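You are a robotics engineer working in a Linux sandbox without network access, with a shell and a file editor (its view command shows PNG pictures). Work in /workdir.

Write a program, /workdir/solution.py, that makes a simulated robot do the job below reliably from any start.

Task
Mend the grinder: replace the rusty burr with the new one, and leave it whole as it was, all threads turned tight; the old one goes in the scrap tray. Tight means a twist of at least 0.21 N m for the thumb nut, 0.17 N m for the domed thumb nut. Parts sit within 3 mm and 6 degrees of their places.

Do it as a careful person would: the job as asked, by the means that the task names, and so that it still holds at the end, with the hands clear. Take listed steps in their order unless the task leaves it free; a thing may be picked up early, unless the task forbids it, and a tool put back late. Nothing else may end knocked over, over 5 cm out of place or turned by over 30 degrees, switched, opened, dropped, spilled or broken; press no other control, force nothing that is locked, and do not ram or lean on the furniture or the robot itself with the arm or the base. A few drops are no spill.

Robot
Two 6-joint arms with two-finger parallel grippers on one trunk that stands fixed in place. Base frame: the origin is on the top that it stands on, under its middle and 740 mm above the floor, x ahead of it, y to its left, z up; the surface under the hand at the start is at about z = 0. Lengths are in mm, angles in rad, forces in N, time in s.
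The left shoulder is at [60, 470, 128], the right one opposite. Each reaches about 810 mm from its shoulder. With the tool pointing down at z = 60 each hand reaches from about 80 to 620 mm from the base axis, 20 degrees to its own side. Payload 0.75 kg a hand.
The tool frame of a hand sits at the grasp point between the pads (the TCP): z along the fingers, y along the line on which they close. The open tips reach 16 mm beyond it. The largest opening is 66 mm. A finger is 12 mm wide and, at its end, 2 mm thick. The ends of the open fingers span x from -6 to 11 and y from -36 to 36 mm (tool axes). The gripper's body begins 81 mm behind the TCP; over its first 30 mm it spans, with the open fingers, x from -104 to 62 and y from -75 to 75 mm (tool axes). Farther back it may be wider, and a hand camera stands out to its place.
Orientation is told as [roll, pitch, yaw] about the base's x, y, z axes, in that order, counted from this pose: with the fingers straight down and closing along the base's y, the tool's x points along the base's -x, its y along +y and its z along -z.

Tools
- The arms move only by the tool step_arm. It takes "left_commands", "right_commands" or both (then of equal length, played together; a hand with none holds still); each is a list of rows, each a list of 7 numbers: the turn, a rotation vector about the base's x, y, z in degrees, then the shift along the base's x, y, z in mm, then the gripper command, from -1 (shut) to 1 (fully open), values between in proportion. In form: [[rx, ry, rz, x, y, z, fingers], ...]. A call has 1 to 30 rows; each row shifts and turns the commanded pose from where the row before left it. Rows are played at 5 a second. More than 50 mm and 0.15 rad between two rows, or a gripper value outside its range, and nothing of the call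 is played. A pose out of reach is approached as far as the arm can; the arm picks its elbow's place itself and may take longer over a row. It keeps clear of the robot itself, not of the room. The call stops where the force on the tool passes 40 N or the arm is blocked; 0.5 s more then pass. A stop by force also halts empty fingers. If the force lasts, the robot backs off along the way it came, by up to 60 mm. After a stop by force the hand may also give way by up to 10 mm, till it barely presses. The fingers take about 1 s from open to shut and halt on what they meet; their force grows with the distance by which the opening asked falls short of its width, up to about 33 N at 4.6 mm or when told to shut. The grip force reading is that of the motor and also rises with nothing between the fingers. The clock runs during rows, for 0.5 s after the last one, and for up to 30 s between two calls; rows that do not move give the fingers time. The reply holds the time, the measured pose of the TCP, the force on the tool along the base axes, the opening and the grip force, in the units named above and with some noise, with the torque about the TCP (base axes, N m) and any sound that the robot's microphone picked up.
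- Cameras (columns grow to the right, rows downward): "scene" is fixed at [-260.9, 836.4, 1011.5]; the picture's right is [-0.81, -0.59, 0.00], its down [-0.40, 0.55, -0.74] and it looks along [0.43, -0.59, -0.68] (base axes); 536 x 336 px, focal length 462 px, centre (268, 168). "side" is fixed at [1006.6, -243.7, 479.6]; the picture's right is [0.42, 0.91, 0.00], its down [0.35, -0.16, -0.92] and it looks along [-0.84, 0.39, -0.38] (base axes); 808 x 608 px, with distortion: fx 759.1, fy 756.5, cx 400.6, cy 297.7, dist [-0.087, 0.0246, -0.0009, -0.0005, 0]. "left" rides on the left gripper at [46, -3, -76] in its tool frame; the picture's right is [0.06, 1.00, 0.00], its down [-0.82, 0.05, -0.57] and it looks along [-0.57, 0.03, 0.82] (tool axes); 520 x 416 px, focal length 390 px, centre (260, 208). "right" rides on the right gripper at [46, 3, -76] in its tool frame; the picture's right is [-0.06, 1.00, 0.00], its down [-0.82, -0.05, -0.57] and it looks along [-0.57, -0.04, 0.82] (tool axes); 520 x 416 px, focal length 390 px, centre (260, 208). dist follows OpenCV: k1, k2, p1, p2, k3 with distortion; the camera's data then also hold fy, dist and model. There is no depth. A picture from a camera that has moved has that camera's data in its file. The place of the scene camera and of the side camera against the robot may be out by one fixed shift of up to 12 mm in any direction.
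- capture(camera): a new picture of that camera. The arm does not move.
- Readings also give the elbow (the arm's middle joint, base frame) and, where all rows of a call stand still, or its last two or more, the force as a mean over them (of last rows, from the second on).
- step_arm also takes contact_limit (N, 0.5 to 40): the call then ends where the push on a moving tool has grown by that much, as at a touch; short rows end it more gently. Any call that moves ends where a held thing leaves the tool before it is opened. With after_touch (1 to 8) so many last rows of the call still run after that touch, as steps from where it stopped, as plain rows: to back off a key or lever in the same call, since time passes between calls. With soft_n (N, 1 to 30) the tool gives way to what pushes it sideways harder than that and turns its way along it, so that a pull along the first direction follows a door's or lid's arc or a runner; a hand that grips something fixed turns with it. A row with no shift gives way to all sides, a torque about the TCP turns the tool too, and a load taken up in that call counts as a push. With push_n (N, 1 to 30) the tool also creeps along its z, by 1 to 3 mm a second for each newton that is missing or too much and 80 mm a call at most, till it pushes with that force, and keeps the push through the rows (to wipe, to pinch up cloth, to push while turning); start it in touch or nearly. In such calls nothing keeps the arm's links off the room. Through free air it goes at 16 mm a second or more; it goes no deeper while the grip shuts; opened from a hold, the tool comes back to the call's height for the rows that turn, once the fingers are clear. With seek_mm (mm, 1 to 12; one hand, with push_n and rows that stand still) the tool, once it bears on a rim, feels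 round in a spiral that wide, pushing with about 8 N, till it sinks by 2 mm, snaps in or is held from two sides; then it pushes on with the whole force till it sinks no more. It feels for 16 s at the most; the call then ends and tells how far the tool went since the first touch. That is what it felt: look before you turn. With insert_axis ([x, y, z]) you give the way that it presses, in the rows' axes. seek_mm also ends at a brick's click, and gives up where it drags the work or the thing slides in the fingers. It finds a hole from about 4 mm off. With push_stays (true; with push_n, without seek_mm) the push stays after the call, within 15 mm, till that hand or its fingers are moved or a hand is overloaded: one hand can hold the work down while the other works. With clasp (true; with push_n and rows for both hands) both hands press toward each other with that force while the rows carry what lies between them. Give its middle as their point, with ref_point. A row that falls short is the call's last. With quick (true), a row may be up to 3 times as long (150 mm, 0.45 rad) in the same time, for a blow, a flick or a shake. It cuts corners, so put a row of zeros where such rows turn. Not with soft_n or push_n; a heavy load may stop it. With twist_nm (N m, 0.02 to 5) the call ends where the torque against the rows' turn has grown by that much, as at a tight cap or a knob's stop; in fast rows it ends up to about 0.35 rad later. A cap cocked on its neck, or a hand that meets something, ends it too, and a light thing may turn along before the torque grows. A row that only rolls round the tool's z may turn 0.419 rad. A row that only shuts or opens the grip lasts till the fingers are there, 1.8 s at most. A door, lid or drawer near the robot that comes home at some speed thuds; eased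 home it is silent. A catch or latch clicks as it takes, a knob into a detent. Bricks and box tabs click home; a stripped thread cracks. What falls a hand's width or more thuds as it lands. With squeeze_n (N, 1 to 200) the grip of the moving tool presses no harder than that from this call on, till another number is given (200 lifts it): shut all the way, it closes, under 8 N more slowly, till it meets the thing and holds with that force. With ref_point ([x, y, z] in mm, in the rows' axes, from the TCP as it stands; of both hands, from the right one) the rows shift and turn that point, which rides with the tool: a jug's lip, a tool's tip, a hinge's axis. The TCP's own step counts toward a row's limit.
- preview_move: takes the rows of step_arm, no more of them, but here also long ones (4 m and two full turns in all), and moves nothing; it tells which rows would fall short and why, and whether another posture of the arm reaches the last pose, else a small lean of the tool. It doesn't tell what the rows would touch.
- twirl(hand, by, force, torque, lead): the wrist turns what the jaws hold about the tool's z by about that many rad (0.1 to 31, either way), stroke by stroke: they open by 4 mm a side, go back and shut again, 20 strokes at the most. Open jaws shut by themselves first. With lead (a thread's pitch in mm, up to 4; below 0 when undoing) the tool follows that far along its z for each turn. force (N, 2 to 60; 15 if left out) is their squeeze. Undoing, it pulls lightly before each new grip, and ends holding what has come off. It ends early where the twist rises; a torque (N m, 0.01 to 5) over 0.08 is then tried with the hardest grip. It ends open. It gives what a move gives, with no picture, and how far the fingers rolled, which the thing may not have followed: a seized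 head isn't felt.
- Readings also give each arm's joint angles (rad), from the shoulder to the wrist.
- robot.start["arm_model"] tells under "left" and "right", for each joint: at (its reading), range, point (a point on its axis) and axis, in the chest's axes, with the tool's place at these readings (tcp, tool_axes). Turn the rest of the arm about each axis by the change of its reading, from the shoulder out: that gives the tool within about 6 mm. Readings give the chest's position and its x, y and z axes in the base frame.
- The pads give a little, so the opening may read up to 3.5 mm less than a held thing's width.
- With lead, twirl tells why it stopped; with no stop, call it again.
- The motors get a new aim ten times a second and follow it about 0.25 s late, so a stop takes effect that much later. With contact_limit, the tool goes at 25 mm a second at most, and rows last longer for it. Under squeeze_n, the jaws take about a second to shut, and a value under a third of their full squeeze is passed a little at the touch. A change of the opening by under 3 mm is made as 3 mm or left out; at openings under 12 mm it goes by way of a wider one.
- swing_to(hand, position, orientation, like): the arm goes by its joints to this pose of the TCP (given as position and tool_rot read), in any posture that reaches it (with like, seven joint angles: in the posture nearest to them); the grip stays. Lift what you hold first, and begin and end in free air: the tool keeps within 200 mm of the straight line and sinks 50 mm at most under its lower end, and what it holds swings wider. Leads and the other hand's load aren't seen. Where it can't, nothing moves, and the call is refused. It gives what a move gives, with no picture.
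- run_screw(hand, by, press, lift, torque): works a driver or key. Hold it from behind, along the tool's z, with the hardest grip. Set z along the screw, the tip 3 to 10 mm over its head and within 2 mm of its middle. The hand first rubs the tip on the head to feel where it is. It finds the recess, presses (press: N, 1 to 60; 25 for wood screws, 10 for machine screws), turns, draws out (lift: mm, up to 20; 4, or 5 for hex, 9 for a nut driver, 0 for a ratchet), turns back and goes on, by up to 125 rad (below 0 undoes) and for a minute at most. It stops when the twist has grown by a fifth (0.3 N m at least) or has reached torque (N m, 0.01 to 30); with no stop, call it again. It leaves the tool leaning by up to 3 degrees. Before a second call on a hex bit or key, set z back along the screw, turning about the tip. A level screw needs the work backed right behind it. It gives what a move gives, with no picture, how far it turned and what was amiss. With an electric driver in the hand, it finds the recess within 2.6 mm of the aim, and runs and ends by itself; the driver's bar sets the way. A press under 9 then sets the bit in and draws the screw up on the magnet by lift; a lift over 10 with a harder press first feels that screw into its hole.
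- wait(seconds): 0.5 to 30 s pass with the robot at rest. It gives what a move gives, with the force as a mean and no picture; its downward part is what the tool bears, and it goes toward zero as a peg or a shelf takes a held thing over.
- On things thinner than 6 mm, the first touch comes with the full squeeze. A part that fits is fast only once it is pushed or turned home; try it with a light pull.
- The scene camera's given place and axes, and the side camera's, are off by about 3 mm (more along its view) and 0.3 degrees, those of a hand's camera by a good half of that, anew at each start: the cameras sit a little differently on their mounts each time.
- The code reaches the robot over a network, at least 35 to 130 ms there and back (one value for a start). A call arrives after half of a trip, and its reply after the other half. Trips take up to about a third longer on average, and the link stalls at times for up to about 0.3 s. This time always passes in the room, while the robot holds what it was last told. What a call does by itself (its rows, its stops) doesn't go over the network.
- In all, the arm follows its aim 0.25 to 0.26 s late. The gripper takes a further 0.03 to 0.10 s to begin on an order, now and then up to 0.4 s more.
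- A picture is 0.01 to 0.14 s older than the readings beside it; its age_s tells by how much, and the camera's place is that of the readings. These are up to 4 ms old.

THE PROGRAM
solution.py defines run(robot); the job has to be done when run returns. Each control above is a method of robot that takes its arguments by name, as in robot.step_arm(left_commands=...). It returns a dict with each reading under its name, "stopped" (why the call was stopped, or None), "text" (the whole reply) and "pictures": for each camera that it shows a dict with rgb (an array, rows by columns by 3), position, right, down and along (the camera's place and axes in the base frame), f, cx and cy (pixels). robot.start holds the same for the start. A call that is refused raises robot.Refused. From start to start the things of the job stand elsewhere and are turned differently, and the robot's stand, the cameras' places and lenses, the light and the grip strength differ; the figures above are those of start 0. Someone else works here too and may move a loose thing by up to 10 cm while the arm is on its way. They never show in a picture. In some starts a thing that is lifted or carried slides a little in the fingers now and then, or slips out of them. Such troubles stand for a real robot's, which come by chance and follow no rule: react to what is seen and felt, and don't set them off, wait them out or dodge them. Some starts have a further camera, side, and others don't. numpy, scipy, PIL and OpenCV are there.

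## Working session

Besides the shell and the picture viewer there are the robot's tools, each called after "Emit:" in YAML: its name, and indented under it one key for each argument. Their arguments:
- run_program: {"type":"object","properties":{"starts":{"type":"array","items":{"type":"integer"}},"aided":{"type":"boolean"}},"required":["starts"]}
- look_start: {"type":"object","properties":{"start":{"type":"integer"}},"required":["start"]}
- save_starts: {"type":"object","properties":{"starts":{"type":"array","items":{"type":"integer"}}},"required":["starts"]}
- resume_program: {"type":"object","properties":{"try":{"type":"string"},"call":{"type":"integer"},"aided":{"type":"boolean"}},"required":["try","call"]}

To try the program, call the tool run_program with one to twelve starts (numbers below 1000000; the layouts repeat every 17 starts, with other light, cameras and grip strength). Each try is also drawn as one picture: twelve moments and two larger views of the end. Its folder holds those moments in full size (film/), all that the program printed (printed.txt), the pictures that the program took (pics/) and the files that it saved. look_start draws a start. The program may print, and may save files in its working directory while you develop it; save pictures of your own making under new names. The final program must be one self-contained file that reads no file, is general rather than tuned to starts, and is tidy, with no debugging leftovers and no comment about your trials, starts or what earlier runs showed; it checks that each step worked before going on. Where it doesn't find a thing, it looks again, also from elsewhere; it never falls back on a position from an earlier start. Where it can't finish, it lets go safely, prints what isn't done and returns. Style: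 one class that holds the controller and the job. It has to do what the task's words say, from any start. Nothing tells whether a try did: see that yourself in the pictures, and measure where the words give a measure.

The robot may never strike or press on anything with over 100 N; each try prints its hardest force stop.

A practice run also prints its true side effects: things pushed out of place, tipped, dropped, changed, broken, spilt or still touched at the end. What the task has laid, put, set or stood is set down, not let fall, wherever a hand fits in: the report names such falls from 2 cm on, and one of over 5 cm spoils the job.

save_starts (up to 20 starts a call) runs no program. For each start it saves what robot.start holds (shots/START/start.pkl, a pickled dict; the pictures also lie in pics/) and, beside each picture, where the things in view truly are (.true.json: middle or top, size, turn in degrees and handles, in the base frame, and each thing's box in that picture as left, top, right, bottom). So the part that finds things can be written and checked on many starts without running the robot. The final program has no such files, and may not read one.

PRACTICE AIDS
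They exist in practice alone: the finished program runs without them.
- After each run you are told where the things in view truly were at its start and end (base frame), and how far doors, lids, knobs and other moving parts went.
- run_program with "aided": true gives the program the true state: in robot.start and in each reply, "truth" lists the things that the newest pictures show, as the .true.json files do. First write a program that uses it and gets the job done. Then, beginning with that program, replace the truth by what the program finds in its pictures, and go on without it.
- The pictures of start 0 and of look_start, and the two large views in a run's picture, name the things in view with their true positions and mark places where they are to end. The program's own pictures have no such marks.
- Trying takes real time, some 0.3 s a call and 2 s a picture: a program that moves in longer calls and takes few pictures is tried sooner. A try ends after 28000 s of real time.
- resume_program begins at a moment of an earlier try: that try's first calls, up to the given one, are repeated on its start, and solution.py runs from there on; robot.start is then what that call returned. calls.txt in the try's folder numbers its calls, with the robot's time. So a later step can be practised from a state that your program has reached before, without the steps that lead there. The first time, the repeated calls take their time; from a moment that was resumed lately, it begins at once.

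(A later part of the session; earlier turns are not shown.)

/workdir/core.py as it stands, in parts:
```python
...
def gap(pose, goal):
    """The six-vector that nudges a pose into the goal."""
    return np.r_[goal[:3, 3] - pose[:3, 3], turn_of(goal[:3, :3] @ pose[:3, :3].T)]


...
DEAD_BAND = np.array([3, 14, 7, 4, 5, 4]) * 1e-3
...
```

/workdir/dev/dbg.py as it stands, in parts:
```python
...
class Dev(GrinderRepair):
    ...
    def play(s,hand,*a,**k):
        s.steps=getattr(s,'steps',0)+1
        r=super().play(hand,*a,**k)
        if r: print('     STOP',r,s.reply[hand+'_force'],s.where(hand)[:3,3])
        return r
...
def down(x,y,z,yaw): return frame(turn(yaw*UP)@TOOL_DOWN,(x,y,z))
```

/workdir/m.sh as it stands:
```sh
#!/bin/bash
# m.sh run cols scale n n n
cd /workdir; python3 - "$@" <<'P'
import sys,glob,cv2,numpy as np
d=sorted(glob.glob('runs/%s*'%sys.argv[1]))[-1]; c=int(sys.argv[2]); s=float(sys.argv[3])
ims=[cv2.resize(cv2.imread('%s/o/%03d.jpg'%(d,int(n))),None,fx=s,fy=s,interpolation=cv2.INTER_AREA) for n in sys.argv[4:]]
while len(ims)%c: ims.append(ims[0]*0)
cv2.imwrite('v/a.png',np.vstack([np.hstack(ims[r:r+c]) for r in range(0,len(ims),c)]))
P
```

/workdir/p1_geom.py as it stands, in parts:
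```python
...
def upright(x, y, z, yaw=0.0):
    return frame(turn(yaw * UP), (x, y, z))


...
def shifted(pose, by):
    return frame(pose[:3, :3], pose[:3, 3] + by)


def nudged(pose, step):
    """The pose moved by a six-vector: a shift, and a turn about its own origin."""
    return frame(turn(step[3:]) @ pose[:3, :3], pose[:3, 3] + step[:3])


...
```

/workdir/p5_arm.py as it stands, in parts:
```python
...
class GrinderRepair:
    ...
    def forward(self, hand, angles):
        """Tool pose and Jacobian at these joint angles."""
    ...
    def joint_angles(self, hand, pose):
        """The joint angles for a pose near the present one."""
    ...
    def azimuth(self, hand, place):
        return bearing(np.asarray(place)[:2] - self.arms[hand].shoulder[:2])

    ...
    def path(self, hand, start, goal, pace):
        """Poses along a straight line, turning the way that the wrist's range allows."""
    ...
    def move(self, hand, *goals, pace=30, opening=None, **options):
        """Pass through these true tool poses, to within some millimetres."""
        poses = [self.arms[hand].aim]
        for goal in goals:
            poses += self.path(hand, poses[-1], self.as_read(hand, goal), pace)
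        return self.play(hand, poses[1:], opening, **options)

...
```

Emit:
run_program:
  starts: [13,7,2,5]
  aided: true

```text
start 13: the program crashed; ended at 138 s after 75 calls; force stops 0; side effects: none; picture: runs/007_start13/film.png
truly, at the start (base frame, mm): spice grinder body middle [370.0, 167.0, 92.0], turned -99.0 degrees; new burr middle [218.0, 253.0, 25.0], turned 37.0 degrees; grinding ring middle [370.0, 167.0, 100.0], turned -99.0 degrees; grinder hopper middle [370.0, 167.0, 130.0], turned -99.0 degrees; grinder crank middle [335.0, 172.0, 172.0], turned -99.0 degrees; thumb nut middle [380.0, 230.0, 122.0], turned -99.0 degrees; thumb nut middle [360.0, 103.0, 122.0], turned -99.0 degrees; domed thumb nut middle [370.0, 167.0, 176.0], turned -99.0 degrees; rusty burr middle [370.0, 167.0, 103.0], turned -99.0 degrees; sumac scrap top [315.0, -250.0, 16.0], turned -92.0 degrees; grey work board middle [323.0, 0.0, 10.0], turned -92.0 degrees; scrap tray middle [315.0, -250.0, 22.0], turned -92.0 degrees; leaflet middle [605.0, 95.0, 133.0], turned -90.0 degrees
truly, at the end (base frame, mm): spice grinder body middle [370.0, 167.0, 92.0], turned -99.0 degrees; new burr middle [218.0, 253.0, 25.0], turned 37.0 degrees; grinding ring middle [370.0, 166.0, 100.0], turned -99.0 degrees; grinder hopper middle [370.0, 166.0, 130.0], turned -99.0 degrees; grinder crank middle [334.0, 172.0, 169.0], turned -99.0 degrees; thumb nut middle [380.0, 230.0, 122.0], turned -99.0 degrees; thumb nut middle [361.0, 103.0, 122.0], turned -99.0 degrees; domed thumb nut middle [276.0, 234.0, 23.0], turned -44.0 degrees; rusty burr middle [370.0, 167.0, 103.0], turned -99.0 degrees; sumac scrap top [315.0, -250.0, 16.0], turned -92.0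 degrees; leaflet middle [605.0, 95.0, 133.0], turned -90.0 degrees; grey work board middle [323.0, 0.0, 10.0], turned -92.0 degrees; scrap tray middle [315.0, -250.0, 22.0], turned -92.0 degrees
truly, parts that move: white pastry box front wall turns from 90 (shut) to 0 (open) degrees: -0 at the start, -0 to -0 on the way, -0 at the end; white pastry box left front ear turns from 90 (shut) to 0 (open) degrees: -0 at the start, -0 to -0 on the way, -0 at the end; white pastry box wall top turns from 90 (shut) to 0 (open) degrees: -0 at the start, -0 to -0 on the way, -0 at the end
wall 1798654854.4250062
  #3 t=4 l  tcp [340.3 189.4 272.4] err [-1.3 -1.5  0.4] [-0.6 -0.8 -0.3] body:120/0.89 board:130/0.98 hopper:140/0.82 first nut:41/1.00 second nut:38/1.00
  #4 t=6 l  tcp [368.6 169.7 231.3] err [-0.7 -1.6  0.8] [-0.7 -0.8 -0.2] body:90/0.89 board:56/0.93 hopper:160/0.79 first nut:42/1.00 second nut:37/1.00
  #5 t=10 l  tcp [368.5 168.8 232.2] err [-0.8 -0.9  1.4] [-0.8 -0.7 -0.3] body:113/0.94 board:189/1.00 hopper:119/0.95 second nut:44/0.99
  #6 t=12 l  tcp [370.7 168.3 230. ] err [-1.  -1.1  1.3] [-0.8 -0.8 -0.2] body:105/1.00 board:73/1.00 hopper:140/0.87 first nut:10/1.00 second nut:10/1.00
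  #7 t=24 l  tcp [369.9 167.4 209.2] err [-0.5 -1.   1.1] [-0.9 -0.7 -0.1] body:50/0.83 board:32/1.00 hopper:179/0.73 first nut:46/1.00 second nut:51/0.99
 turned 0 0.86 t=35 tcp [369.5 167.4 187.6] F [ -4.   3. -10.] Tz -0.030 w 24.0 gf 32.8 roll 2.697
[([370.0, 167.0, 177.0], -150.0, 0)]
 turned 1 1.72 t=47 tcp [369.7 167.5 186.9] F [-4.  5.  2.] Tz -0.030 w 24.5 gf 16.0 roll 2.704
[([370.0, 167.0, 178.0], 156.0, 0)]
 turned 2 2.58 t=59 tcp [369.9 166.7 188.3] F [-6.  6. -5.] Tz 0.000 w 24.2 gf 16.4 roll 2.702
[([370.0, 167.0, 179.0], 102.0, 0)]
 turned 3 3.44 t=69 tcp [369.9 167.1 189. ] F [-10.  11.   0.] Tz -0.040 w 24.0 gf 15.7 roll 2.683
[([370.0, 166.0, 180.0], 48.0, 0)]
 turned 4 4.30 t=81 tcp [369.5 166.8 189.3] F [-2.  2. -5.] Tz -0.060 w 24.0 gf 16.5 roll 2.704
[([370.0, 167.0, 181.0], -3.0, 0)]
 turned 5 5.16 t=93 tcp [370.2 166.3 190.9] F [-7.  5. -0.] Tz -0.050 w 24.0 gf 15.9 roll 2.700
[([370.0, 166.0, 182.0], -54.0, 0)]
 turned 6 6.02 t=105 tcp [369.6 166.8 190.2] F [ 1. -0. -0.] Tz -0.050 w 24.2 gf 15.7 roll 2.710
[([370.0, 166.0, 182.0], -102.0, 0)]
 turned 7 6.88 t=117 tcp [369.8 167.3 189.6] F [-8.  7.  1.] Tz -0.030 w 24.5 gf 16.0 roll 2.697
[([370.0, 166.0, 182.0], -152.0, 0)]
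 turned 8 7.74 t=128 tcp [368.6 168.3 194.7] F [-8.  9. -6.] Tz -0.040 w 24.5 gf 16.3 roll 2.704
[([276.0, 234.0, 23.0], -44.0, 180)]
END?
  #8 t=133 l  tcp [367.9 168.4 196.9] err [-0.6 -1.1  1. ] [-0.9 -0.7 -0.2] body:42/0.78 board:34/1.00 hopper:170/0.67 first nut:44/1.00 second nut:53/1.00
 shut t=136 tcp [368.  168.1 196.7] F [ 1. -0.  2.] Tz 0.030 w 0.0 gf 13.3 roll -2.688
 lifted 32 t=138 tcp [367.8 168.1 226.7] F [-8.  9. -7.] Tz 0.000 w 0.0 gf 13.3 roll -2.688
wall 1798655065.8880918 211.46308636665344
not free

start 7: the program ran to its end; ended at 435 s after 290 calls; force stops 0; side effects: none; picture: runs/007_start7/film.png
truly, at the start (base frame, mm): spice grinder body middle [354.0, 105.0, 92.0], turned -80.0 degrees; new burr middle [213.0, 138.0, 25.0], turned -26.0 degrees; grinding ring middle [354.0, 105.0, 100.0], turned -80.0 degrees; grinder hopper middle [354.0, 105.0, 130.0], turned -80.0 degrees; grinder crank middle [320.0, 99.0, 172.0], turned -80.0 degrees; thumb nut middle [344.0, 168.0, 122.0], turned -80.0 degrees; thumb nut middle [365.0, 42.0, 122.0], turned -80.0 degrees; domed thumb nut middle [354.0, 105.0, 176.0], turned -80.0 degrees; rusty burr middle [354.0, 105.0, 103.0], turned -80.0 degrees; sumac scrap top [312.0, -249.0, 16.0], turned -90.0 degrees; grey work board middle [312.0, 1.0, 10.0], turned -90.0 degrees; scrap tray middle [312.0, -249.0, 22.0], turned -90.0 degrees; leaflet middle [583.0, 32.0, 133.0], turned -90.0 degrees; red t-shirt middle [360.0, 508.0, 38.0], its own corners (two of the hem, then the upper outer ends) [[361.0, 434.0, 1.0], [347.0, 507.0, 1.0], [454.0, 561.0, 1.0], [276.0, 458.0, 1.0]], the middle of its top edge [370.0, 587.0, 7.0], 19% lying open
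truly, at the end (base frame, mm): spice grinder body middle [355.0, 107.0, 92.0], turned -80.0 degrees; new burr middle [214.0, 138.0, 25.0], turned -26.0 degrees; grinding ring middle [355.0, 107.0, 100.0], turned -80.0 degrees; grinder hopper middle [355.0, 107.0, 130.0], turned -81.0 degrees; grinder crank middle [320.0, 101.0, 172.0], turned -80.0 degrees; thumb nut middle [344.0, 170.0, 122.0], turned 30.0 degrees; thumb nut middle [365.0, 44.0, 122.0], turned -80.0 degrees; domed thumb nut middle [355.0, 107.0, 176.0], turned -80.0 degrees; sumac scrap top [313.0, -249.0, 16.0], turned -90.0 degrees; grey work board middle [313.0, 1.0, 10.0], turned -90.0 degrees; leaflet middle [583.0, 32.0, 133.0], turned -90.0 degrees; scrap tray middle [313.0, -249.0, 22.0], turned -90.0 degrees; red t-shirt middle [360.0, 508.0, 38.0], its own corners (two of the hem, then the upper outer ends) [[361.0, 434.0, 1.0], [347.0, 507.0, 1.0], [454.0, 561.0, 1.0], [276.0, 458.0, 1.0]], the middle of its top edge [370.0, 587.0, 7.0], 19% lying open
-12.  11.   0.] Tz 0.100 w 26.9 gf 15.8 roll -1.492
 in 15 4.59 t=366 tcp [338.1 166.9 138.6] F [-14.   8.  -2.] Tz 0.120 w 27.5 gf 16.3 roll -1.501
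[([342.0, 169.0, 125.0], 93.0, 0)]
 in 16 4.87 t=374 tcp [339.8 168.6 141.8] F [-10.   7. -10.] Tz 0.060 w 25.3 gf 16.6 roll -1.503
 in 17 5.16 t=378 tcp [340.1 168.4 141.7] F [-8.  5. -9.] Tz 0.070 w 25.5 gf 15.4 roll -1.491
[([343.0, 170.0, 124.0], -109.0, 0)]
 in 18 5.45 t=386 tcp [340.5 168.6 141.2] F [-11.   9. -10.] Tz 0.080 w 25.5 gf 15.8 roll -1.506
 in 19 5.73 t=390 tcp [340.1 168.6 142.4] F [-12.   9.  -8.] Tz 0.090 w 25.3 gf 15.7 roll -1.506
[([344.0, 170.0, 124.0], 71.0, 0)]
 in 20 6.02 t=398 tcp [342.3 170.7 139.6] F [-8. 11. -2.] Tz 0.040 w 26.9 gf 15.5 roll -1.489
 in 21 6.31 t=402 tcp [340.4 167.9 139.1] F [-10.  10.  -3.] Tz 0.060 w 27.4 gf 16.0 roll -1.489
[([344.0, 170.0, 123.0], -135.0, 0)]
 in 22 6.59 t=409 tcp [339.9 168.3 137.8] F [-10.   6.  -8.] Tz 0.100 w 25.5 gf 16.4 roll -1.477
     STOP stopped in row 6 (left hand): the torque grew by the amount asked; the commanded pose is now the measured one [-2.3, 1.7, 0.2] [342.18 170.86 136.45]
 in 23 6.88 t=413 tcp [342.2 170.9 136.4] F [-2.  2.  0.] Tz -0.080 w 25.7 gf 16.4 roll -1.400
[([344.0, 170.0, 122.0], 34.0, 0)]
 shut t=422 tcp [342.8 171.4 137.9] F [ 5. -5. -2.] Tz 0.020 w 26.9 gf 32.8 roll -0.108
  tight t=423 tcp [342.8 171.4 137.9] F [ 4. -3. -2.] Tz 0.310 w 26.9 gf 32.9 roll -0.131 [([344.0, 170.0, 122.0], 33.0, 0)]
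  tight t=424 tcp [342.8 171.4 137.9] F [ 5. -5. -1.] Tz 0.340 w 26.9 gf 32.9 roll -0.162 
  tight t=426 tcp [342.9 171.3 138. ] F [ 2. -2. -1.] Tz 0.340 w 26.9 gf 32.9 roll -0.201 
  tight t=427 tcp [343.1 171.1 138.1] F [ 4. -4.  0.] Tz 0.260 w 26.9 gf 33.0 roll -0.248 [([344.0, 170.0, 122.0], 31.0, 0)]
  tight t=428 tcp [343.3 170.8 138. ] F [ 5. -4.  0.] Tz 0.280 w 26.9 gf 33.1 roll -0.288 
  tight t=429 tcp [343.4 170.6 138.1] F [ 5. -5.  1.] Tz 0.210 w 26.9 gf 33.4 roll -0.339 
  tight t=430 tcp [343.3 170.2 138.2] F [ 7. -6. -0.] Tz 0.170 w 26.7 gf 32.8 roll -0.374 [([344.0, 170.0, 122.0], 30.0, 0)]
  tight t=432 tcp [343.3 170.1 138.3] F [ 2. -3. -3.] Tz 0.170 w 26.5 gf 33.2 roll -0.422 
  tight t=433 tcp [343.2 170.1 138.4] F [ 3. -2. -1.] Tz 0.130 w 26.2 gf 32.9 roll -0.468 
  tight t=434 tcp [343.2 170.  138.6] F [ 9. -9. -0.] Tz 0.020 w 26.0 gf 32.8 roll -0.511 [([344.0, 170.0, 122.0], 30.0, 0)]
[([344.0, 170.0, 122.0], 30.0, 0)] [([355.0, 107.0, 92.0], -80.0, 0)]
wall 1798655649.2750297 794.85280418396

start 2: the program ran to its end; ended at 108 s after 25 calls; force stops 0; side effects: none; picture: runs/007_start2/film.png
truly, at the start (base frame, mm): spice grinder body middle [343.0, 104.0, 92.0], turned -133.0 degrees; new burr middle [280.0, 281.0, 25.0], turned -171.0 degrees; grinding ring middle [343.0, 104.0, 100.0], turned -133.0 degrees; grinder hopper middle [343.0, 104.0, 130.0], turned -133.0 degrees; grinder crank middle [317.0, 128.0, 172.0], turned -133.0 degrees; thumb nut middle [387.0, 151.0, 122.0], turned -133.0 degrees; thumb nut middle [299.0, 57.0, 122.0], turned -133.0 degrees; domed thumb nut middle [343.0, 104.0, 176.0], turned -133.0 degrees; rusty burr middle [343.0, 104.0, 103.0], turned -133.0 degrees; sumac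 scrap top [313.0, -191.0, 16.0], turned -92.0 degrees; grey work board middle [321.0, 59.0, 10.0], turned -92.0 degrees; leaflet middle [605.0, 45.0, 133.0], turned -90.0 degrees; scrap tray middle [313.0, -191.0, 22.0], turned -92.0 degrees
truly, at the end (base frame, mm): spice grinder body middle [343.0, 104.0, 92.0], turned -133.0 degrees; new burr middle [280.0, 281.0, 25.0], turned -171.0 degrees; grinding ring middle [343.0, 103.0, 100.0], turned -134.0 degrees; grinder hopper middle [343.0, 103.0, 130.0], turned -134.0 degrees; grinder crank middle [317.0, 128.0, 172.0], turned -133.0 degrees; thumb nut middle [387.0, 150.0, 123.0], turned -3.0 degrees; thumb nut middle [299.0, 57.0, 122.0], turned -133.0 degrees; domed thumb nut middle [343.0, 104.0, 176.0], turned -133.0 degrees; rusty burr middle [343.0, 104.0, 103.0], turned -134.0 degrees; sumac scrap top [313.0, -191.0, 16.0], turned -92.0 degrees; grey work board middle [321.0, 59.0, 10.0], turned -92.0 degrees; leaflet middle [605.0, 45.0, 133.0], turned -90.0 degrees; scrap tray middle [313.0, -191.0, 22.0], turned -92.0 degrees; red t-shirt middle [360.0, 558.0, 38.0], its own corners (two of the hem, then the upper outer ends) [[361.0, 484.0, 1.0], [347.0, 557.0, 1.0], [454.0, 611.0, 1.0], [276.0, 508.0, 1.0]], the middle of its top edge [370.0, 637.0, 7.0], 19% lying open
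wall 1798654854.4147658
  #3 t=4 l  tcp [324.5 134.  270.6] err [-1.4  2.4 -0.9] [ 0.8  0.7 -0.3] body:117/0.88 board:160/0.99 hopper:144/0.82 first nut:40/1.00 second nut:26/1.00
  #4 t=6 l  tcp [342.6 107.3 234.1] err [-1.5  2.5 -0.7] [ 0.9  0.7 -0.2] body:114/0.83 board:54/0.85 hopper:130/0.86 first nut:45/1.00
  #5 t=10 l  tcp [341.6 105.9 231.7] err [-1.8  2.8  0.4] [ 0.7  0.9 -0.5] body:108/0.99 board:267/1.00 hopper:136/0.96 second nut:45/1.00
  #6 t=15 l  tcp [387.5 150.5 182.1] err [-1.5  2.6  0.1] [ 0.6  0.6 -0.5] body:82/0.53 board:92/0.97 hopper:74/0.71 first nut:62/0.95
  #7 t=19 l  tcp [386.8 150.4 158.3] err [-1.1  2.6 -0.4] [ 0.5  0.6 -0.7] body:109/0.63 board:93/0.97 hopper:63/0.69 first nut:72/0.86
twirl {'by': -31, 'lead': -1, 'force': 15} ['clock: 107.3', 'fingers rolled: -2.374', 'strokes: 4', 'stopped: the grip shut on nothing'] t=107 tcp [387.4 154.2 158.4] F [-2.  1. -1.] Tz 0.000 w 0.0 gf 13.1 roll 3.056
[([387.0, 150.0, 123.0], -3.0, 0)]
  #8 t=107 l  tcp [387.7 154.9 159.3] err [-1.4  3.2  0.5] [ 0.5  1.  -0.7] body:38/0.71 board:44/1.00 hopper:95/0.76 first nut:36/0.63
wall 1798655036.8503306 182.43556547164917

start 5: the program crashed; ended at 195 s after 48 calls; force stops 0; side effects: none; picture: runs/007_start5/film.png
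truly, at the start (base frame, mm): spice grinder body middle [340.0, 92.0, 92.0], turned -95.0 degrees; new burr middle [167.0, 252.0, 19.0], turned -166.0 degrees; grinding ring middle [340.0, 92.0, 100.0], turned -95.0 degrees; grinder hopper middle [340.0, 92.0, 130.0], turned -95.0 degrees; grinder crank middle [305.0, 95.0, 172.0], turned -95.0 degrees; thumb nut middle [345.0, 156.0, 122.0], turned -95.0 degrees; thumb nut middle [335.0, 28.0, 122.0], turned -95.0 degrees; domed thumb nut middle [340.0, 92.0, 176.0], turned -93.0 degrees; rusty burr middle [340.0, 92.0, 103.0], turned -95.0 degrees; sumac scrap top [335.0, -220.0, 16.0], turned -90.0 degrees; grey work board middle [335.0, 30.0, 10.0], turned -90.0 degrees; scrap tray middle [335.0, -220.0, 22.0], turned -90.0 degrees; leaflet middle [605.0, 45.0, 133.0], turned -90.0 degrees
truly, at the end (base frame, mm): spice grinder body middle [340.0, 92.0, 92.0], turned -95.0 degrees; new burr middle [167.0, 252.0, 19.0], turned -166.0 degrees; grinding ring middle [340.0, 92.0, 100.0], turned -95.0 degrees; grinder hopper middle [340.0, 92.0, 130.0], turned -95.0 degrees; grinder crank middle [303.0, 95.0, 169.0], turned -95.0 degrees; thumb nut middle [345.0, 156.0, 122.0], turned -95.0 degrees; thumb nut middle [335.0, 28.0, 122.0], turned -95.0 degrees; domed thumb nut middle [340.0, 92.0, 182.0], turned -67.0 degrees; rusty burr middle [340.0, 92.0, 103.0], turned -95.0 degrees; sumac scrap top [335.0, -220.0, 16.0], turned -90.0 degrees; grey work board middle [335.0, 30.0, 10.0], turned -90.0 degrees; leaflet middle [605.0, 45.0, 133.0], turned -90.0 degrees; scrap tray middle [335.0, -220.0, 22.0], turned -90.0 degrees
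wall 1798654854.3318393
  #3 t=5 l  tcp [315.5 120.7 274. ] err [-2.9 -1.5  2.5] [-3.3 -0.2 -0.4] body:135/0.97 board:184/1.00 hopper:129/0.85 first nut:35/1.00 second nut:38/1.00
  #4 t=8 l  tcp [338.4  94.8 228.8] err [-2.4 -1.3  1.4] [-3.3 -0.3 -0.1] body:74/0.96 board:68/1.00 hopper:182/0.78 first nut:47/1.00 second nut:47/1.00
  #5 t=11 l  tcp [339.4  95.7 230.7] err [-2.9 -0.7  1.7] [-3.5 -0.1 -0.1] body:118/0.95 board:256/1.00 hopper:127/0.95 second nut:44/1.00
  #6 t=17 l  tcp [339.3  91.7 229.8] err [-3.1 -0.8  1.7] [-3.3 -0.1 -0.1] body:110/0.98 board:112/1.00 hopper:121/0.91
  #7 t=29 l  tcp [340.4  90.3 209.1] err [-2.3 -1.   1.3] [-3.6  0.2  0. ] body:71/0.91 board:48/1.00 hopper:157/0.77 first nut:23/1.00 second nut:37/0.99
twirl {'by': -31, 'lead': -1, 'force': 15} ['clock: 159.6', 'fingers rolled: -4.974', 'strokes: 6'] t=160 tcp [339.3  93.7 188.8] F [ 3. -5.  2.] Tz 0.010 w 58.2 gf 0.0 roll 3.058
[([340.0, 92.0, 182.0], -71.0, 0)]
twirl {'by': -31, 'lead': -1, 'force': 15} ['clock: 190.4', 'fingers rolled: -0.052', 'strokes: 3', 'stopped: the arm has no room for the strokes'] t=190 tcp [338.7  95.  187.6] F [-5.  5. -0.] Tz -0.040 w 24.3 gf 12.5 roll 3.061
[([340.0, 92.0, 182.0], -70.0, 0)]
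 shut t=192 tcp [338.7  95.  187.5] F [-4.  1. -0.] Tz 0.080 w 24.6 gf 6.8 roll 3.060
     STOP stopped in row 9 (left hand): the held thing left the tool; the commanded pose is now the measured one [1.5, -1.8, 1.4] [338.67  96.16 217.23]
 lifted 32 t=195 tcp [338.7  96.2 217.2] F [ 2. -2.  1.] Tz -0.020 w 0.0 gf 11.5 roll 3.060
wall 1798655149.6221879 295.29034948349
not free
```

```bash
cd /workdir; grep wall runs/007*/printed.txt; grep -v '#' runs/007_start13/printed.txt | cut -c1-150
```

```text
runs/007_start13/printed.txt:wall 1798654854.4250062
runs/007_start13/printed.txt:wall 1798655065.8880918 211.46308636665344
runs/007_start2/printed.txt:wall 1798654854.4147658
runs/007_start2/printed.txt:wall 1798655036.8503306 182.43556547164917
runs/007_start5/printed.txt:wall 1798654854.3318393
runs/007_start5/printed.txt:wall 1798655149.6221879 295.29034948349
runs/007_start7/printed.txt:wall 1798654854.4222262
runs/007_start7/printed.txt:wall 1798655649.2750297 794.85280418396
wall 1798654854.4250062
 turned 0 0.86 t=35 tcp [369.5 167.4 187.6] F [ -4.   3. -10.] Tz -0.030 w 24.0 gf 32.8 roll 2.697
[([370.0, 167.0, 177.0], -150.0, 0)]
 turned 1 1.72 t=47 tcp [369.7 167.5 186.9] F [-4.  5.  2.] Tz -0.030 w 24.5 gf 16.0 roll 2.704
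[([370.0, 167.0, 178.0], 156.0, 0)]
 turned 2 2.58 t=59 tcp [369.9 166.7 188.3] F [-6.  6. -5.] Tz 0.000 w 24.2 gf 16.4 roll 2.702
[([370.0, 167.0, 179.0], 102.0, 0)]
 turned 3 3.44 t=69 tcp [369.9 167.1 189. ] F [-10.  11.   0.] Tz -0.040 w 24.0 gf 15.7 roll 2.683
[([370.0, 166.0, 180.0], 48.0, 0)]
 turned 4 4.30 t=81 tcp [369.5 166.8 189.3] F [-2.  2. -5.] Tz -0.060 w 24.0 gf 16.5 roll 2.704
[([370.0, 167.0, 181.0], -3.0, 0)]
 turned 5 5.16 t=93 tcp [370.2 166.3 190.9] F [-7.  5. -0.] Tz -0.050 w 24.0 gf 15.9 roll 2.700
[([370.0, 166.0, 182.0], -54.0, 0)]
 turned 6 6.02 t=105 tcp [369.6 166.8 190.2] F [ 1. -0. -0.] Tz -0.050 w 24.2 gf 15.7 roll 2.710
[([370.0, 166.0, 182.0], -102.0, 0)]
 turned 7 6.88 t=117 tcp [369.8 167.3 189.6] F [-8.  7.  1.] Tz -0.030 w 24.5 gf 16.0 roll 2.697
[([370.0, 166.0, 182.0], -152.0, 0)]
 turned 8 7.74 t=128 tcp [368.6 168.3 194.7] F [-8.  9. -6.] Tz -0.040 w 24.5 gf 16.3 roll 2.704
[([276.0, 234.0, 23.0], -44.0, 180)]
END?
 shut t=136 tcp [368.  168.1 196.7] F [ 1. -0.  2.] Tz 0.030 w 0.0 gf 13.3 roll -2.688
 lifted 32 t=138 tcp [367.8 168.1 226.7] F [-8.  9. -7.] Tz 0.000 w 0.0 gf 13.3 roll -2.688
wall 1798655065.8880918 211.46308636665344
not free
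```

```bash
cd /workdir; grep -v '#' runs/007_start7/printed.txt | cut -c1-120 | sed 's/tcp //; s/gf [0-9.]* //' | head -112; ./m.sh 007_start7 3 0.6 6 7 8 9 10
```

```text
wall 1798654854.4222262
 turned 0 0.29 t=32 [342.9 168.4 137.7] F [ 3. -2.  2.] Tz -0.010 w 26.7 roll 0.286
 turned 1 0.57 t=36 [343.7 168.2 143.3] F [ 4. -3.  6.] Tz -0.020 w 25.3 roll 0.278
[([344.0, 168.0, 123.0], 127.0, 0)]
 turned 2 0.86 t=44 [345.2 167.  139.1] F [ 9. -7.  4.] Tz -0.080 w 26.5 roll 0.298
 turned 3 1.15 t=48 [344.1 167.9 143.1] F [ 6. -4.  8.] Tz 0.000 w 27.4 roll 0.291
[([344.0, 168.0, 124.0], -29.0, 0)]
 turned 4 1.43 t=54 [344.6 167.8 141.1] F [ 2. -3. 10.] Tz -0.030 w 25.3 roll 0.265
 turned 5 1.72 t=58 [342.2 168.7 140.3] F [-0.  1. 12.] Tz -0.040 w 25.3 roll 0.284
[([344.0, 168.0, 124.0], 173.0, 0)]
 turned 6 2.01 t=64 [344.7 167.3 138.8] F [ 5. -5. 11.] Tz -0.080 w 25.3 roll 0.286
 turned 7 2.29 t=69 [344.7 167.4 137.9] F [ 5. -5. 10.] Tz -0.060 w 25.3 roll 0.284
[([344.0, 168.0, 125.0], -7.0, 0)]
 turned 8 2.58 t=78 [345.7 166.7 141.1] F [ 8. -6.  2.] Tz -0.050 w 25.3 roll 0.295
 turned 9 2.87 t=83 [345.8 166.9 145.7] F [ 4. -5.  2.] Tz -0.110 w 25.3 roll 0.290
[([344.0, 168.0, 125.0], 173.0, 0)]
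 turned 10 3.15 t=89 [344.8 167.2 140.1] F [ 6. -6. 10.] Tz -0.070 w 25.3 roll 0.278
 turned 11 3.44 t=93 [343.  168.  141.5] F [ 2. -2. 11.] Tz -0.060 w 25.3 roll 0.272
[([344.0, 168.0, 126.0], -7.0, 0)]
 turned 12 3.73 t=98 [345.7 166.8 141.3] F [ 4. -3.  9.] Tz -0.070 w 25.3 roll 0.283
 turned 13 4.01 t=103 [344.7 167.3 140.2] F [ 5. -4. 10.] Tz -0.020 w 25.3 roll 0.278
[([344.0, 167.0, 126.0], 173.0, 0)]
 turned 14 4.30 t=108 [344.7 167.3 140.5] F [ 4. -4.  9.] Tz -0.050 w 25.3 roll 0.279
 turned 15 4.59 t=113 [342.9 168.1 142.1] F [ 2. -2. 12.] Tz -0.090 w 25.3 roll 0.274
[([344.0, 167.0, 127.0], -6.0, 0)]
 turned 16 4.87 t=117 [345.  167.2 140.8] F [ 2. -2.  6.] Tz -0.030 w 25.3 roll 0.283
 turned 17 5.16 t=122 [344.4 167.5 140. ] F [ 1. -2.  8.] Tz -0.040 w 25.3 roll 0.278
[([344.0, 167.0, 127.0], 172.0, 0)]
 turned 18 5.45 t=127 [344.7 166.9 140.3] F [ 5. -6. 10.] Tz -0.030 w 25.3 roll 0.281
 turned 19 5.73 t=131 [343.7 167.8 140.6] F [ 4. -4. 10.] Tz -0.040 w 25.3 roll 0.269
[([344.0, 167.0, 128.0], -7.0, 0)]
 turned 20 6.02 t=139 [342.6 168.2 142.2] F [ 5. -7.  6.] Tz -0.020 w 25.3 roll 0.290
 turned 21 6.31 t=144 [341.3 169.3 144.6] F [ 3. -4.  8.] Tz -0.040 w 25.3 roll 0.290
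[([344.0, 168.0, 128.0], 175.0, 0)]
 turned 22 6.59 t=151 [344.9 167.5 142.4] F [ 8. -7.  4.] Tz -0.030 w 26.9 roll 0.288
 turned 23 6.88 t=156 [343.6 168.1 145.9] F [ 6. -6.  7.] Tz -0.030 w 27.2 roll 0.288
[([344.0, 167.0, 128.0], 21.0, 0)]
 turned 24 7.17 t=164 [344.9 167.1 145.3] F [ 8. -6.  6.] Tz -0.030 w 25.3 roll 0.290
 turned 25 7.45 t=168 [345.9 166.5 146.2] F [ 6. -3.  4.] Tz -0.060 w 25.5 roll 0.298
[([344.0, 167.0, 128.0], -142.0, 0)]
 turned 26 7.74 t=174 [345.3 166.8 143.9] F [ 3. -2.  8.] Tz -0.040 w 25.3 roll 0.283
 turned 27 8.03 t=179 [344.8 166.9 144.3] F [ 6. -6.  9.] Tz -0.040 w 25.3 roll 0.288
[([344.0, 167.0, 128.0], 38.0, 0)]
 turned 28 8.31 t=187 [344.2 167.8 141.2] F [ 6. -7. 10.] Tz -0.060 w 25.3 roll 0.300
 turned 29 8.60 t=191 [344.2 167.6 140.9] F [ 8. -7.  9.] Tz 0.000 w 26.5 roll 0.298
[([344.0, 167.0, 128.0], -131.0, 0)]
 turned 30 8.89 t=197 [344.3 167.2 143.7] F [ 2. -2. 10.] Tz -0.080 w 27.2 roll 0.279
 turned 31 9.17 t=202 [343.8 167.7 144.7] F [ 1. -2. 10.] Tz 0.000 w 25.3 roll 0.278
[([344.0, 167.0, 128.0], 81.0, 0)]
 turned 32 9.46 t=208 [344.4 167.4 143.6] F [ 6. -6.  6.] Tz -0.040 w 25.3 roll 0.295
 turned 33 9.75 t=213 [345.4 166.7 145.9] F [ 3. -3.  3.] Tz -0.020 w 25.3 roll 0.293
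[([344.0, 167.0, 128.0], -97.0, 0)]
 turned 34 10.03 t=219 [344.8 167.1 140.6] F [ 4. -4. 11.] Tz -0.050 w 25.3 roll 0.283
 turned 35 10.32 t=224 [345.2 166.8 139. ] F [ 6. -4. 10.] Tz -0.010 w 25.3 roll 0.286
[([344.0, 167.0, 128.0], 83.0, 0)]
 turned 36 10.61 t=232 [343.1 167.9 144.5] F [ 7. -6.  1.] Tz -0.020 w 26.4 roll 0.302
 turned 37 10.89 t=237 [343.1 167.6 149.6] F [ 5. -5.  3.] Tz -0.010 w 27.4 roll 0.297
[([344.0, 167.0, 128.0], -75.0, 0)]
 turned 38 11.18 t=245 [343.6 168.1 143. ] F [ 4. -5. 10.] Tz -0.040 w 26.0 roll 0.298
 shut t=249 [342.3 168.8 143.1] F [-1.  0. -0.] Tz 0.000 w 26.0 roll -1.503
 lifted 32 t=251 [340.9 169.7 164.2] F [-4.  4. -7.] Tz 0.000 w 25.8 roll -1.499
[([343.0, 169.0, 151.0], 28.0, 0)]
[([345.0, 167.0, 138.0], 131.0, 2)]
 lifted -3 t=264 [344.2 167.5 152.1] F [-2.  2.  1.] Tz 0.000 w 25.5 roll 0.295
 lifted -3 t=266 [344.7 167.1 149.2] F [ 1. -1.  4.] Tz 0.000 w 25.5 roll 0.295
 lifted -3 t=266 [344.8 166.8 146.6] F [ 0. -1.  5.] Tz -0.010 w 25.5 roll 0.295
 lifted -3 t=267 [345.8 166.1 144. ] F [-0.  1.  7.] Tz 0.010 w 25.5 roll 0.295
 lifted -3 t=268 [346.2 166.  143.6] F [ 5. -4. 16.] Tz 0.000 w 25.3 roll 0.295
[([347.0, 165.0, 129.0], 130.0, 0)]
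 in 0 0.29 t=270 [342.9 168.3 140.7] F [-10.   9.   0.] Tz 0.030 w 25.3 roll -1.496
[([344.0, 167.0, 128.0], 26.0, 0)]
 in 1 0.57 t=279 [344.3 169.5 146.2] F [-5.  8. -5.] Tz 0.040 w 25.3 roll -1.504
[([344.0, 167.0, 128.0], -64.0, 0)]
 in 2 0.86 t=287 [344.7 170.  144.9] F [-6.  9. -2.] Tz 0.080 w 25.7 roll -1.491
 in 3 1.15 t=291 [343.7 168.9 142.2] F [-5.  5. -9.] Tz 0.060 w 25.5 roll -1.501
[([344.0, 167.0, 128.0], 116.0, 0)]
 in 4 1.43 t=299 [344.9 170.3 143.5] F [-2.  4. -3.] Tz 0.040 w 25.5 roll -1.491
 in 5 1.72 t=304 [343.7 169.6 140.9] F [-6.  8. -8.] Tz 0.050 w 25.3 roll -1.497
[([344.0, 167.0, 127.0], -65.0, 0)]
 in 6 2.01 t=312 [344.7 170.2 142.5] F [-5.  5. -3.] Tz 0.080 w 25.3 roll -1.508
 in 7 2.29 t=316 [343.9 169.7 139.6] F [-4.  4. -8.] Tz 0.110 w 25.3 roll -1.501
[([344.0, 167.0, 127.0], 115.0, 0)]
 in 8 2.58 t=324 [340.5 169.4 144.9] F [ -5.   6. -13.] Tz 0.080 w 25.3 roll -1.487
 in 9 2.87 t=328 [338.  167.5 145.4] F [-8.  6. -9.] Tz 0.070 w 25.3 roll -1.492
[([340.0, 168.0, 126.0], -64.0, 0)]
 in 10 3.15 t=337 [337.8 167.6 142. ] F [-14.   7.  -1.] Tz 0.080 w 26.5 roll -1.496
 in 11 3.44 t=341 [336.1 165.2 139. ] F [-14.   8.  -3.] Tz 0.070 w 25.5 roll -1.489
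[([341.0, 168.0, 126.0], 118.0, 0)]
 in 12 3.73 t=349 [339.3 168.  144.6] F [ -7.   6. -12.] Tz 0.060 w 25.3 roll -1.494
 in 13 4.01 t=353 [338.8 167.7 145.7] F [-10.   8. -11.] Tz 0.070 w 25.3 roll -1.492
[([342.0, 169.0, 125.0], -64.0, 0)]
 in 14 4.30 t=361 [339.3 167.8 141.2] F [-12.  11.   0.] Tz 0.100 w 26.9 roll -1.492
 in 15 4.59 t=366 [338.1 166.9 138.6] F [-14.   8.  -2.] Tz 0.120 w 27.5 roll -1.501
[([342.0, 169.0, 125.0], 93.0, 0)]
 in 16 4.87 t=374 [339.8 168.6 141.8] F [-10.   7. -10.] Tz 0.060 w 25.3 roll -1.503
 in 17 5.16 t=378 [340.1 168.4 141.7] F [-8.  5. -9.] Tz 0.070 w 25.5 roll -1.491
[([343.0, 170.0, 124.0], -109.0, 0)]
 in 18 5.45 t=386 [340.5 168.6 141.2] F [-11.   9. -10.] Tz 0.080 w 25.5 roll -1.506
 in 19 5.73 t=390 [340.1 168.6 142.4] F [-12.   9.  -8.] Tz 0.090 w 25.3 roll -1.506
[([344.0, 170.0, 124.0], 71.0, 0)]
 in 20 6.02 t=398 [342.3 170.7 139.6] F [-8. 11. -2.] Tz 0.040 w 26.9 roll -1.489
 in 21 6.31 t=402 [340.4 167.9 139.1] F [-10.  10.  -3.] Tz 0.060 w 27.4 roll -1.489
[([344.0, 170.0, 123.0], -135.0, 0)]
 in 22 6.59 t=409 [339.9 168.3 137.8] F [-10.   6.  -8.] Tz 0.100 w 25.5 roll -1.477
     STOP stopped in row 6 (left hand): the torque grew by the amount asked; the commanded pose is now the measured one 
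 in 23 6.88 t=413 [342.2 170.9 136.4] F [-2.  2.  0.] Tz -0.080 w 25.7 roll -1.400
[([344.0, 170.0, 122.0], 34.0, 0)]
 shut t=422 [342.8 171.4 137.9] F [ 5. -5. -2.] Tz 0.020 w 26.9 roll -0.108
  tight t=423 [342.8 171.4 137.9] F [ 4. -3. -2.] Tz 0.310 w 26.9 roll -0.131 [([344.0, 170.0, 122.0], 33.0,
  tight t=424 [342.8 171.4 137.9] F [ 5. -5. -1.] Tz 0.340 w 26.9 roll -0.162 
  tight t=426 [342.9 171.3 138. ] F [ 2. -2. -1.] Tz 0.340 w 26.9 roll -0.201 
  tight t=427 [343.1 171.1 138.1] F [ 4. -4.  0.] Tz 0.260 w 26.9 roll -0.248 [([344.0, 170.0, 122.0], 31.0,
```

View /workdir/v/a.png

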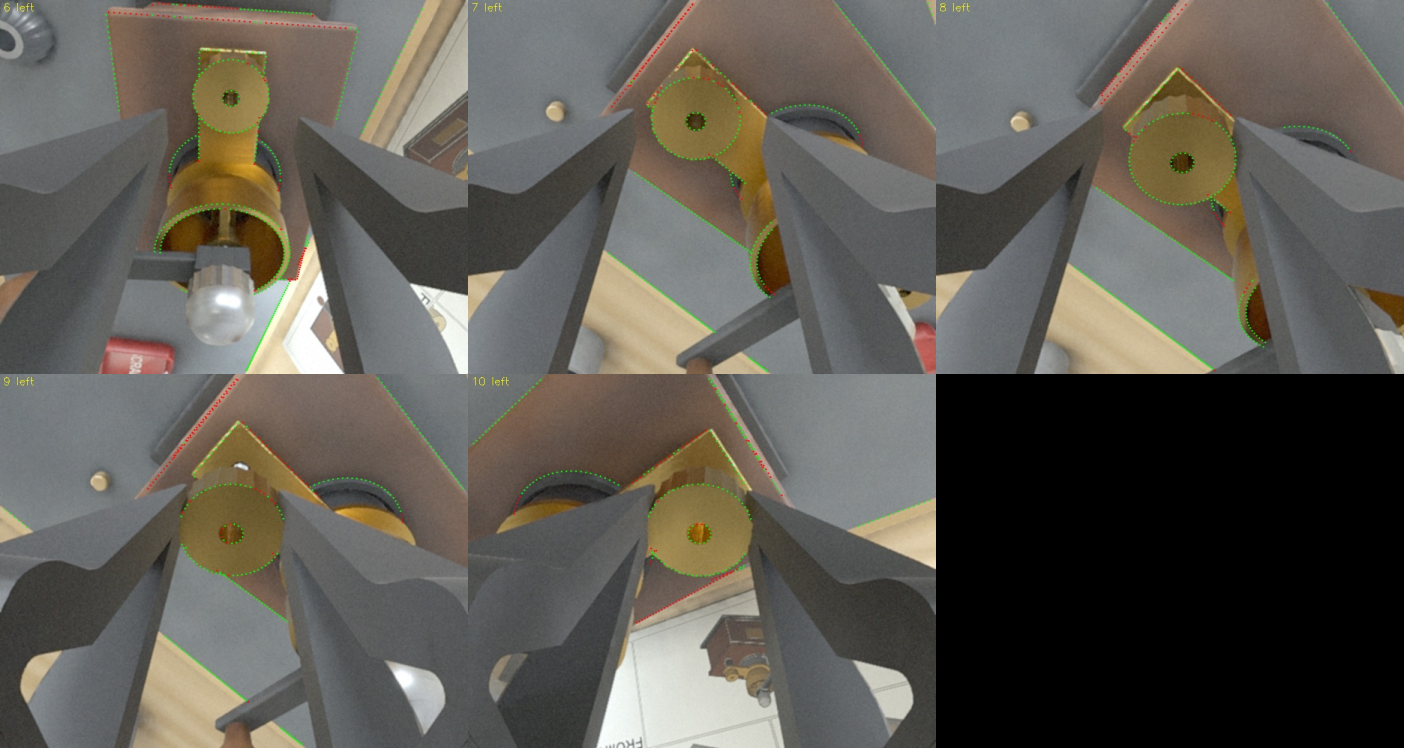

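```bash
cd /workdir; rm -rf runs/007*/pics; cat > solution.py <<'E'
import sys; sys.path.insert(0,'/workdir/dev')
from dbg import *
def run(robot):
    j=Dev(robot); L=[]; rng=np.random.default_rng(1)
    tr={t['name']:t for t in robot.start['truth']}; which={340:5,370:13,354:7,343:2,303:0,397:1}[int(tr['spice grinder body']['centre'][0])]
    h,P={5:('left',(300,380,140)),13:('left',(230,20,200)),7:('left',(230,-40,140)),2:('right',(300,-100,200)),0:('right',(330,-190,60)),1:('left',(230,0,200))}[which]
    o='left' if h=='right' else 'right'
    j.move(o,down(300,-380 if o=='right' else 400,300,0))
    az=j.azimuth(h,P); A=j.arms[h]
    def log(tag): L.append((tag,A.aim.copy(),{k:v for k,v in j.reply.items() if k.startswith(h) or k=='clock'}))
    j.move(h,down(*P[:2],280,az),down(*P,az)); log('start')
    base=A.aim.copy(); q0=j.joint_angles(h,base); F0=j.forward(h,q0)[0]
    def aimq(d): return nudged(base,gap(F0,j.forward(h,q0+d)[0]))
    amp=DEAD_BAND*np.array([3,2.2,2.5,3,3,3])
    tri=lambda x: 2*abs((x+.25)%1-.5)*2-1
    for k in range(72):
        j.play(h,[aimq(amp*-tri(k/36))],rest=0); log('stair')
        if k in(9,27):
            for w in range(3): j.reply=robot.wait(seconds=3); log('wait')
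        if k in(45,63):
            a=A.aim
            j.play(h,[a@upright(0,0,0,.4*s) for s in (1,2,3,4,3,2,1,0)]); log('roll')
            j.play(h,[],opening=20,rest=1); j.play(h,[],opening=66,rest=1); log('grip')
    for k in range(60):
        j.play(h,[aimq(amp*rng.uniform(-1,1,6))],rest=k%3); log('rand%d'%(k%3))
    for k in range(10):
        d=rng.normal(size=3)*25; j.move(h,shifted(base,d),base,pace=(5,15,30)[k%3]); log('far')
    pickle.dump((h,robot.start,L),open('log.pkl','wb'))
E
```

```text
(no output)
```

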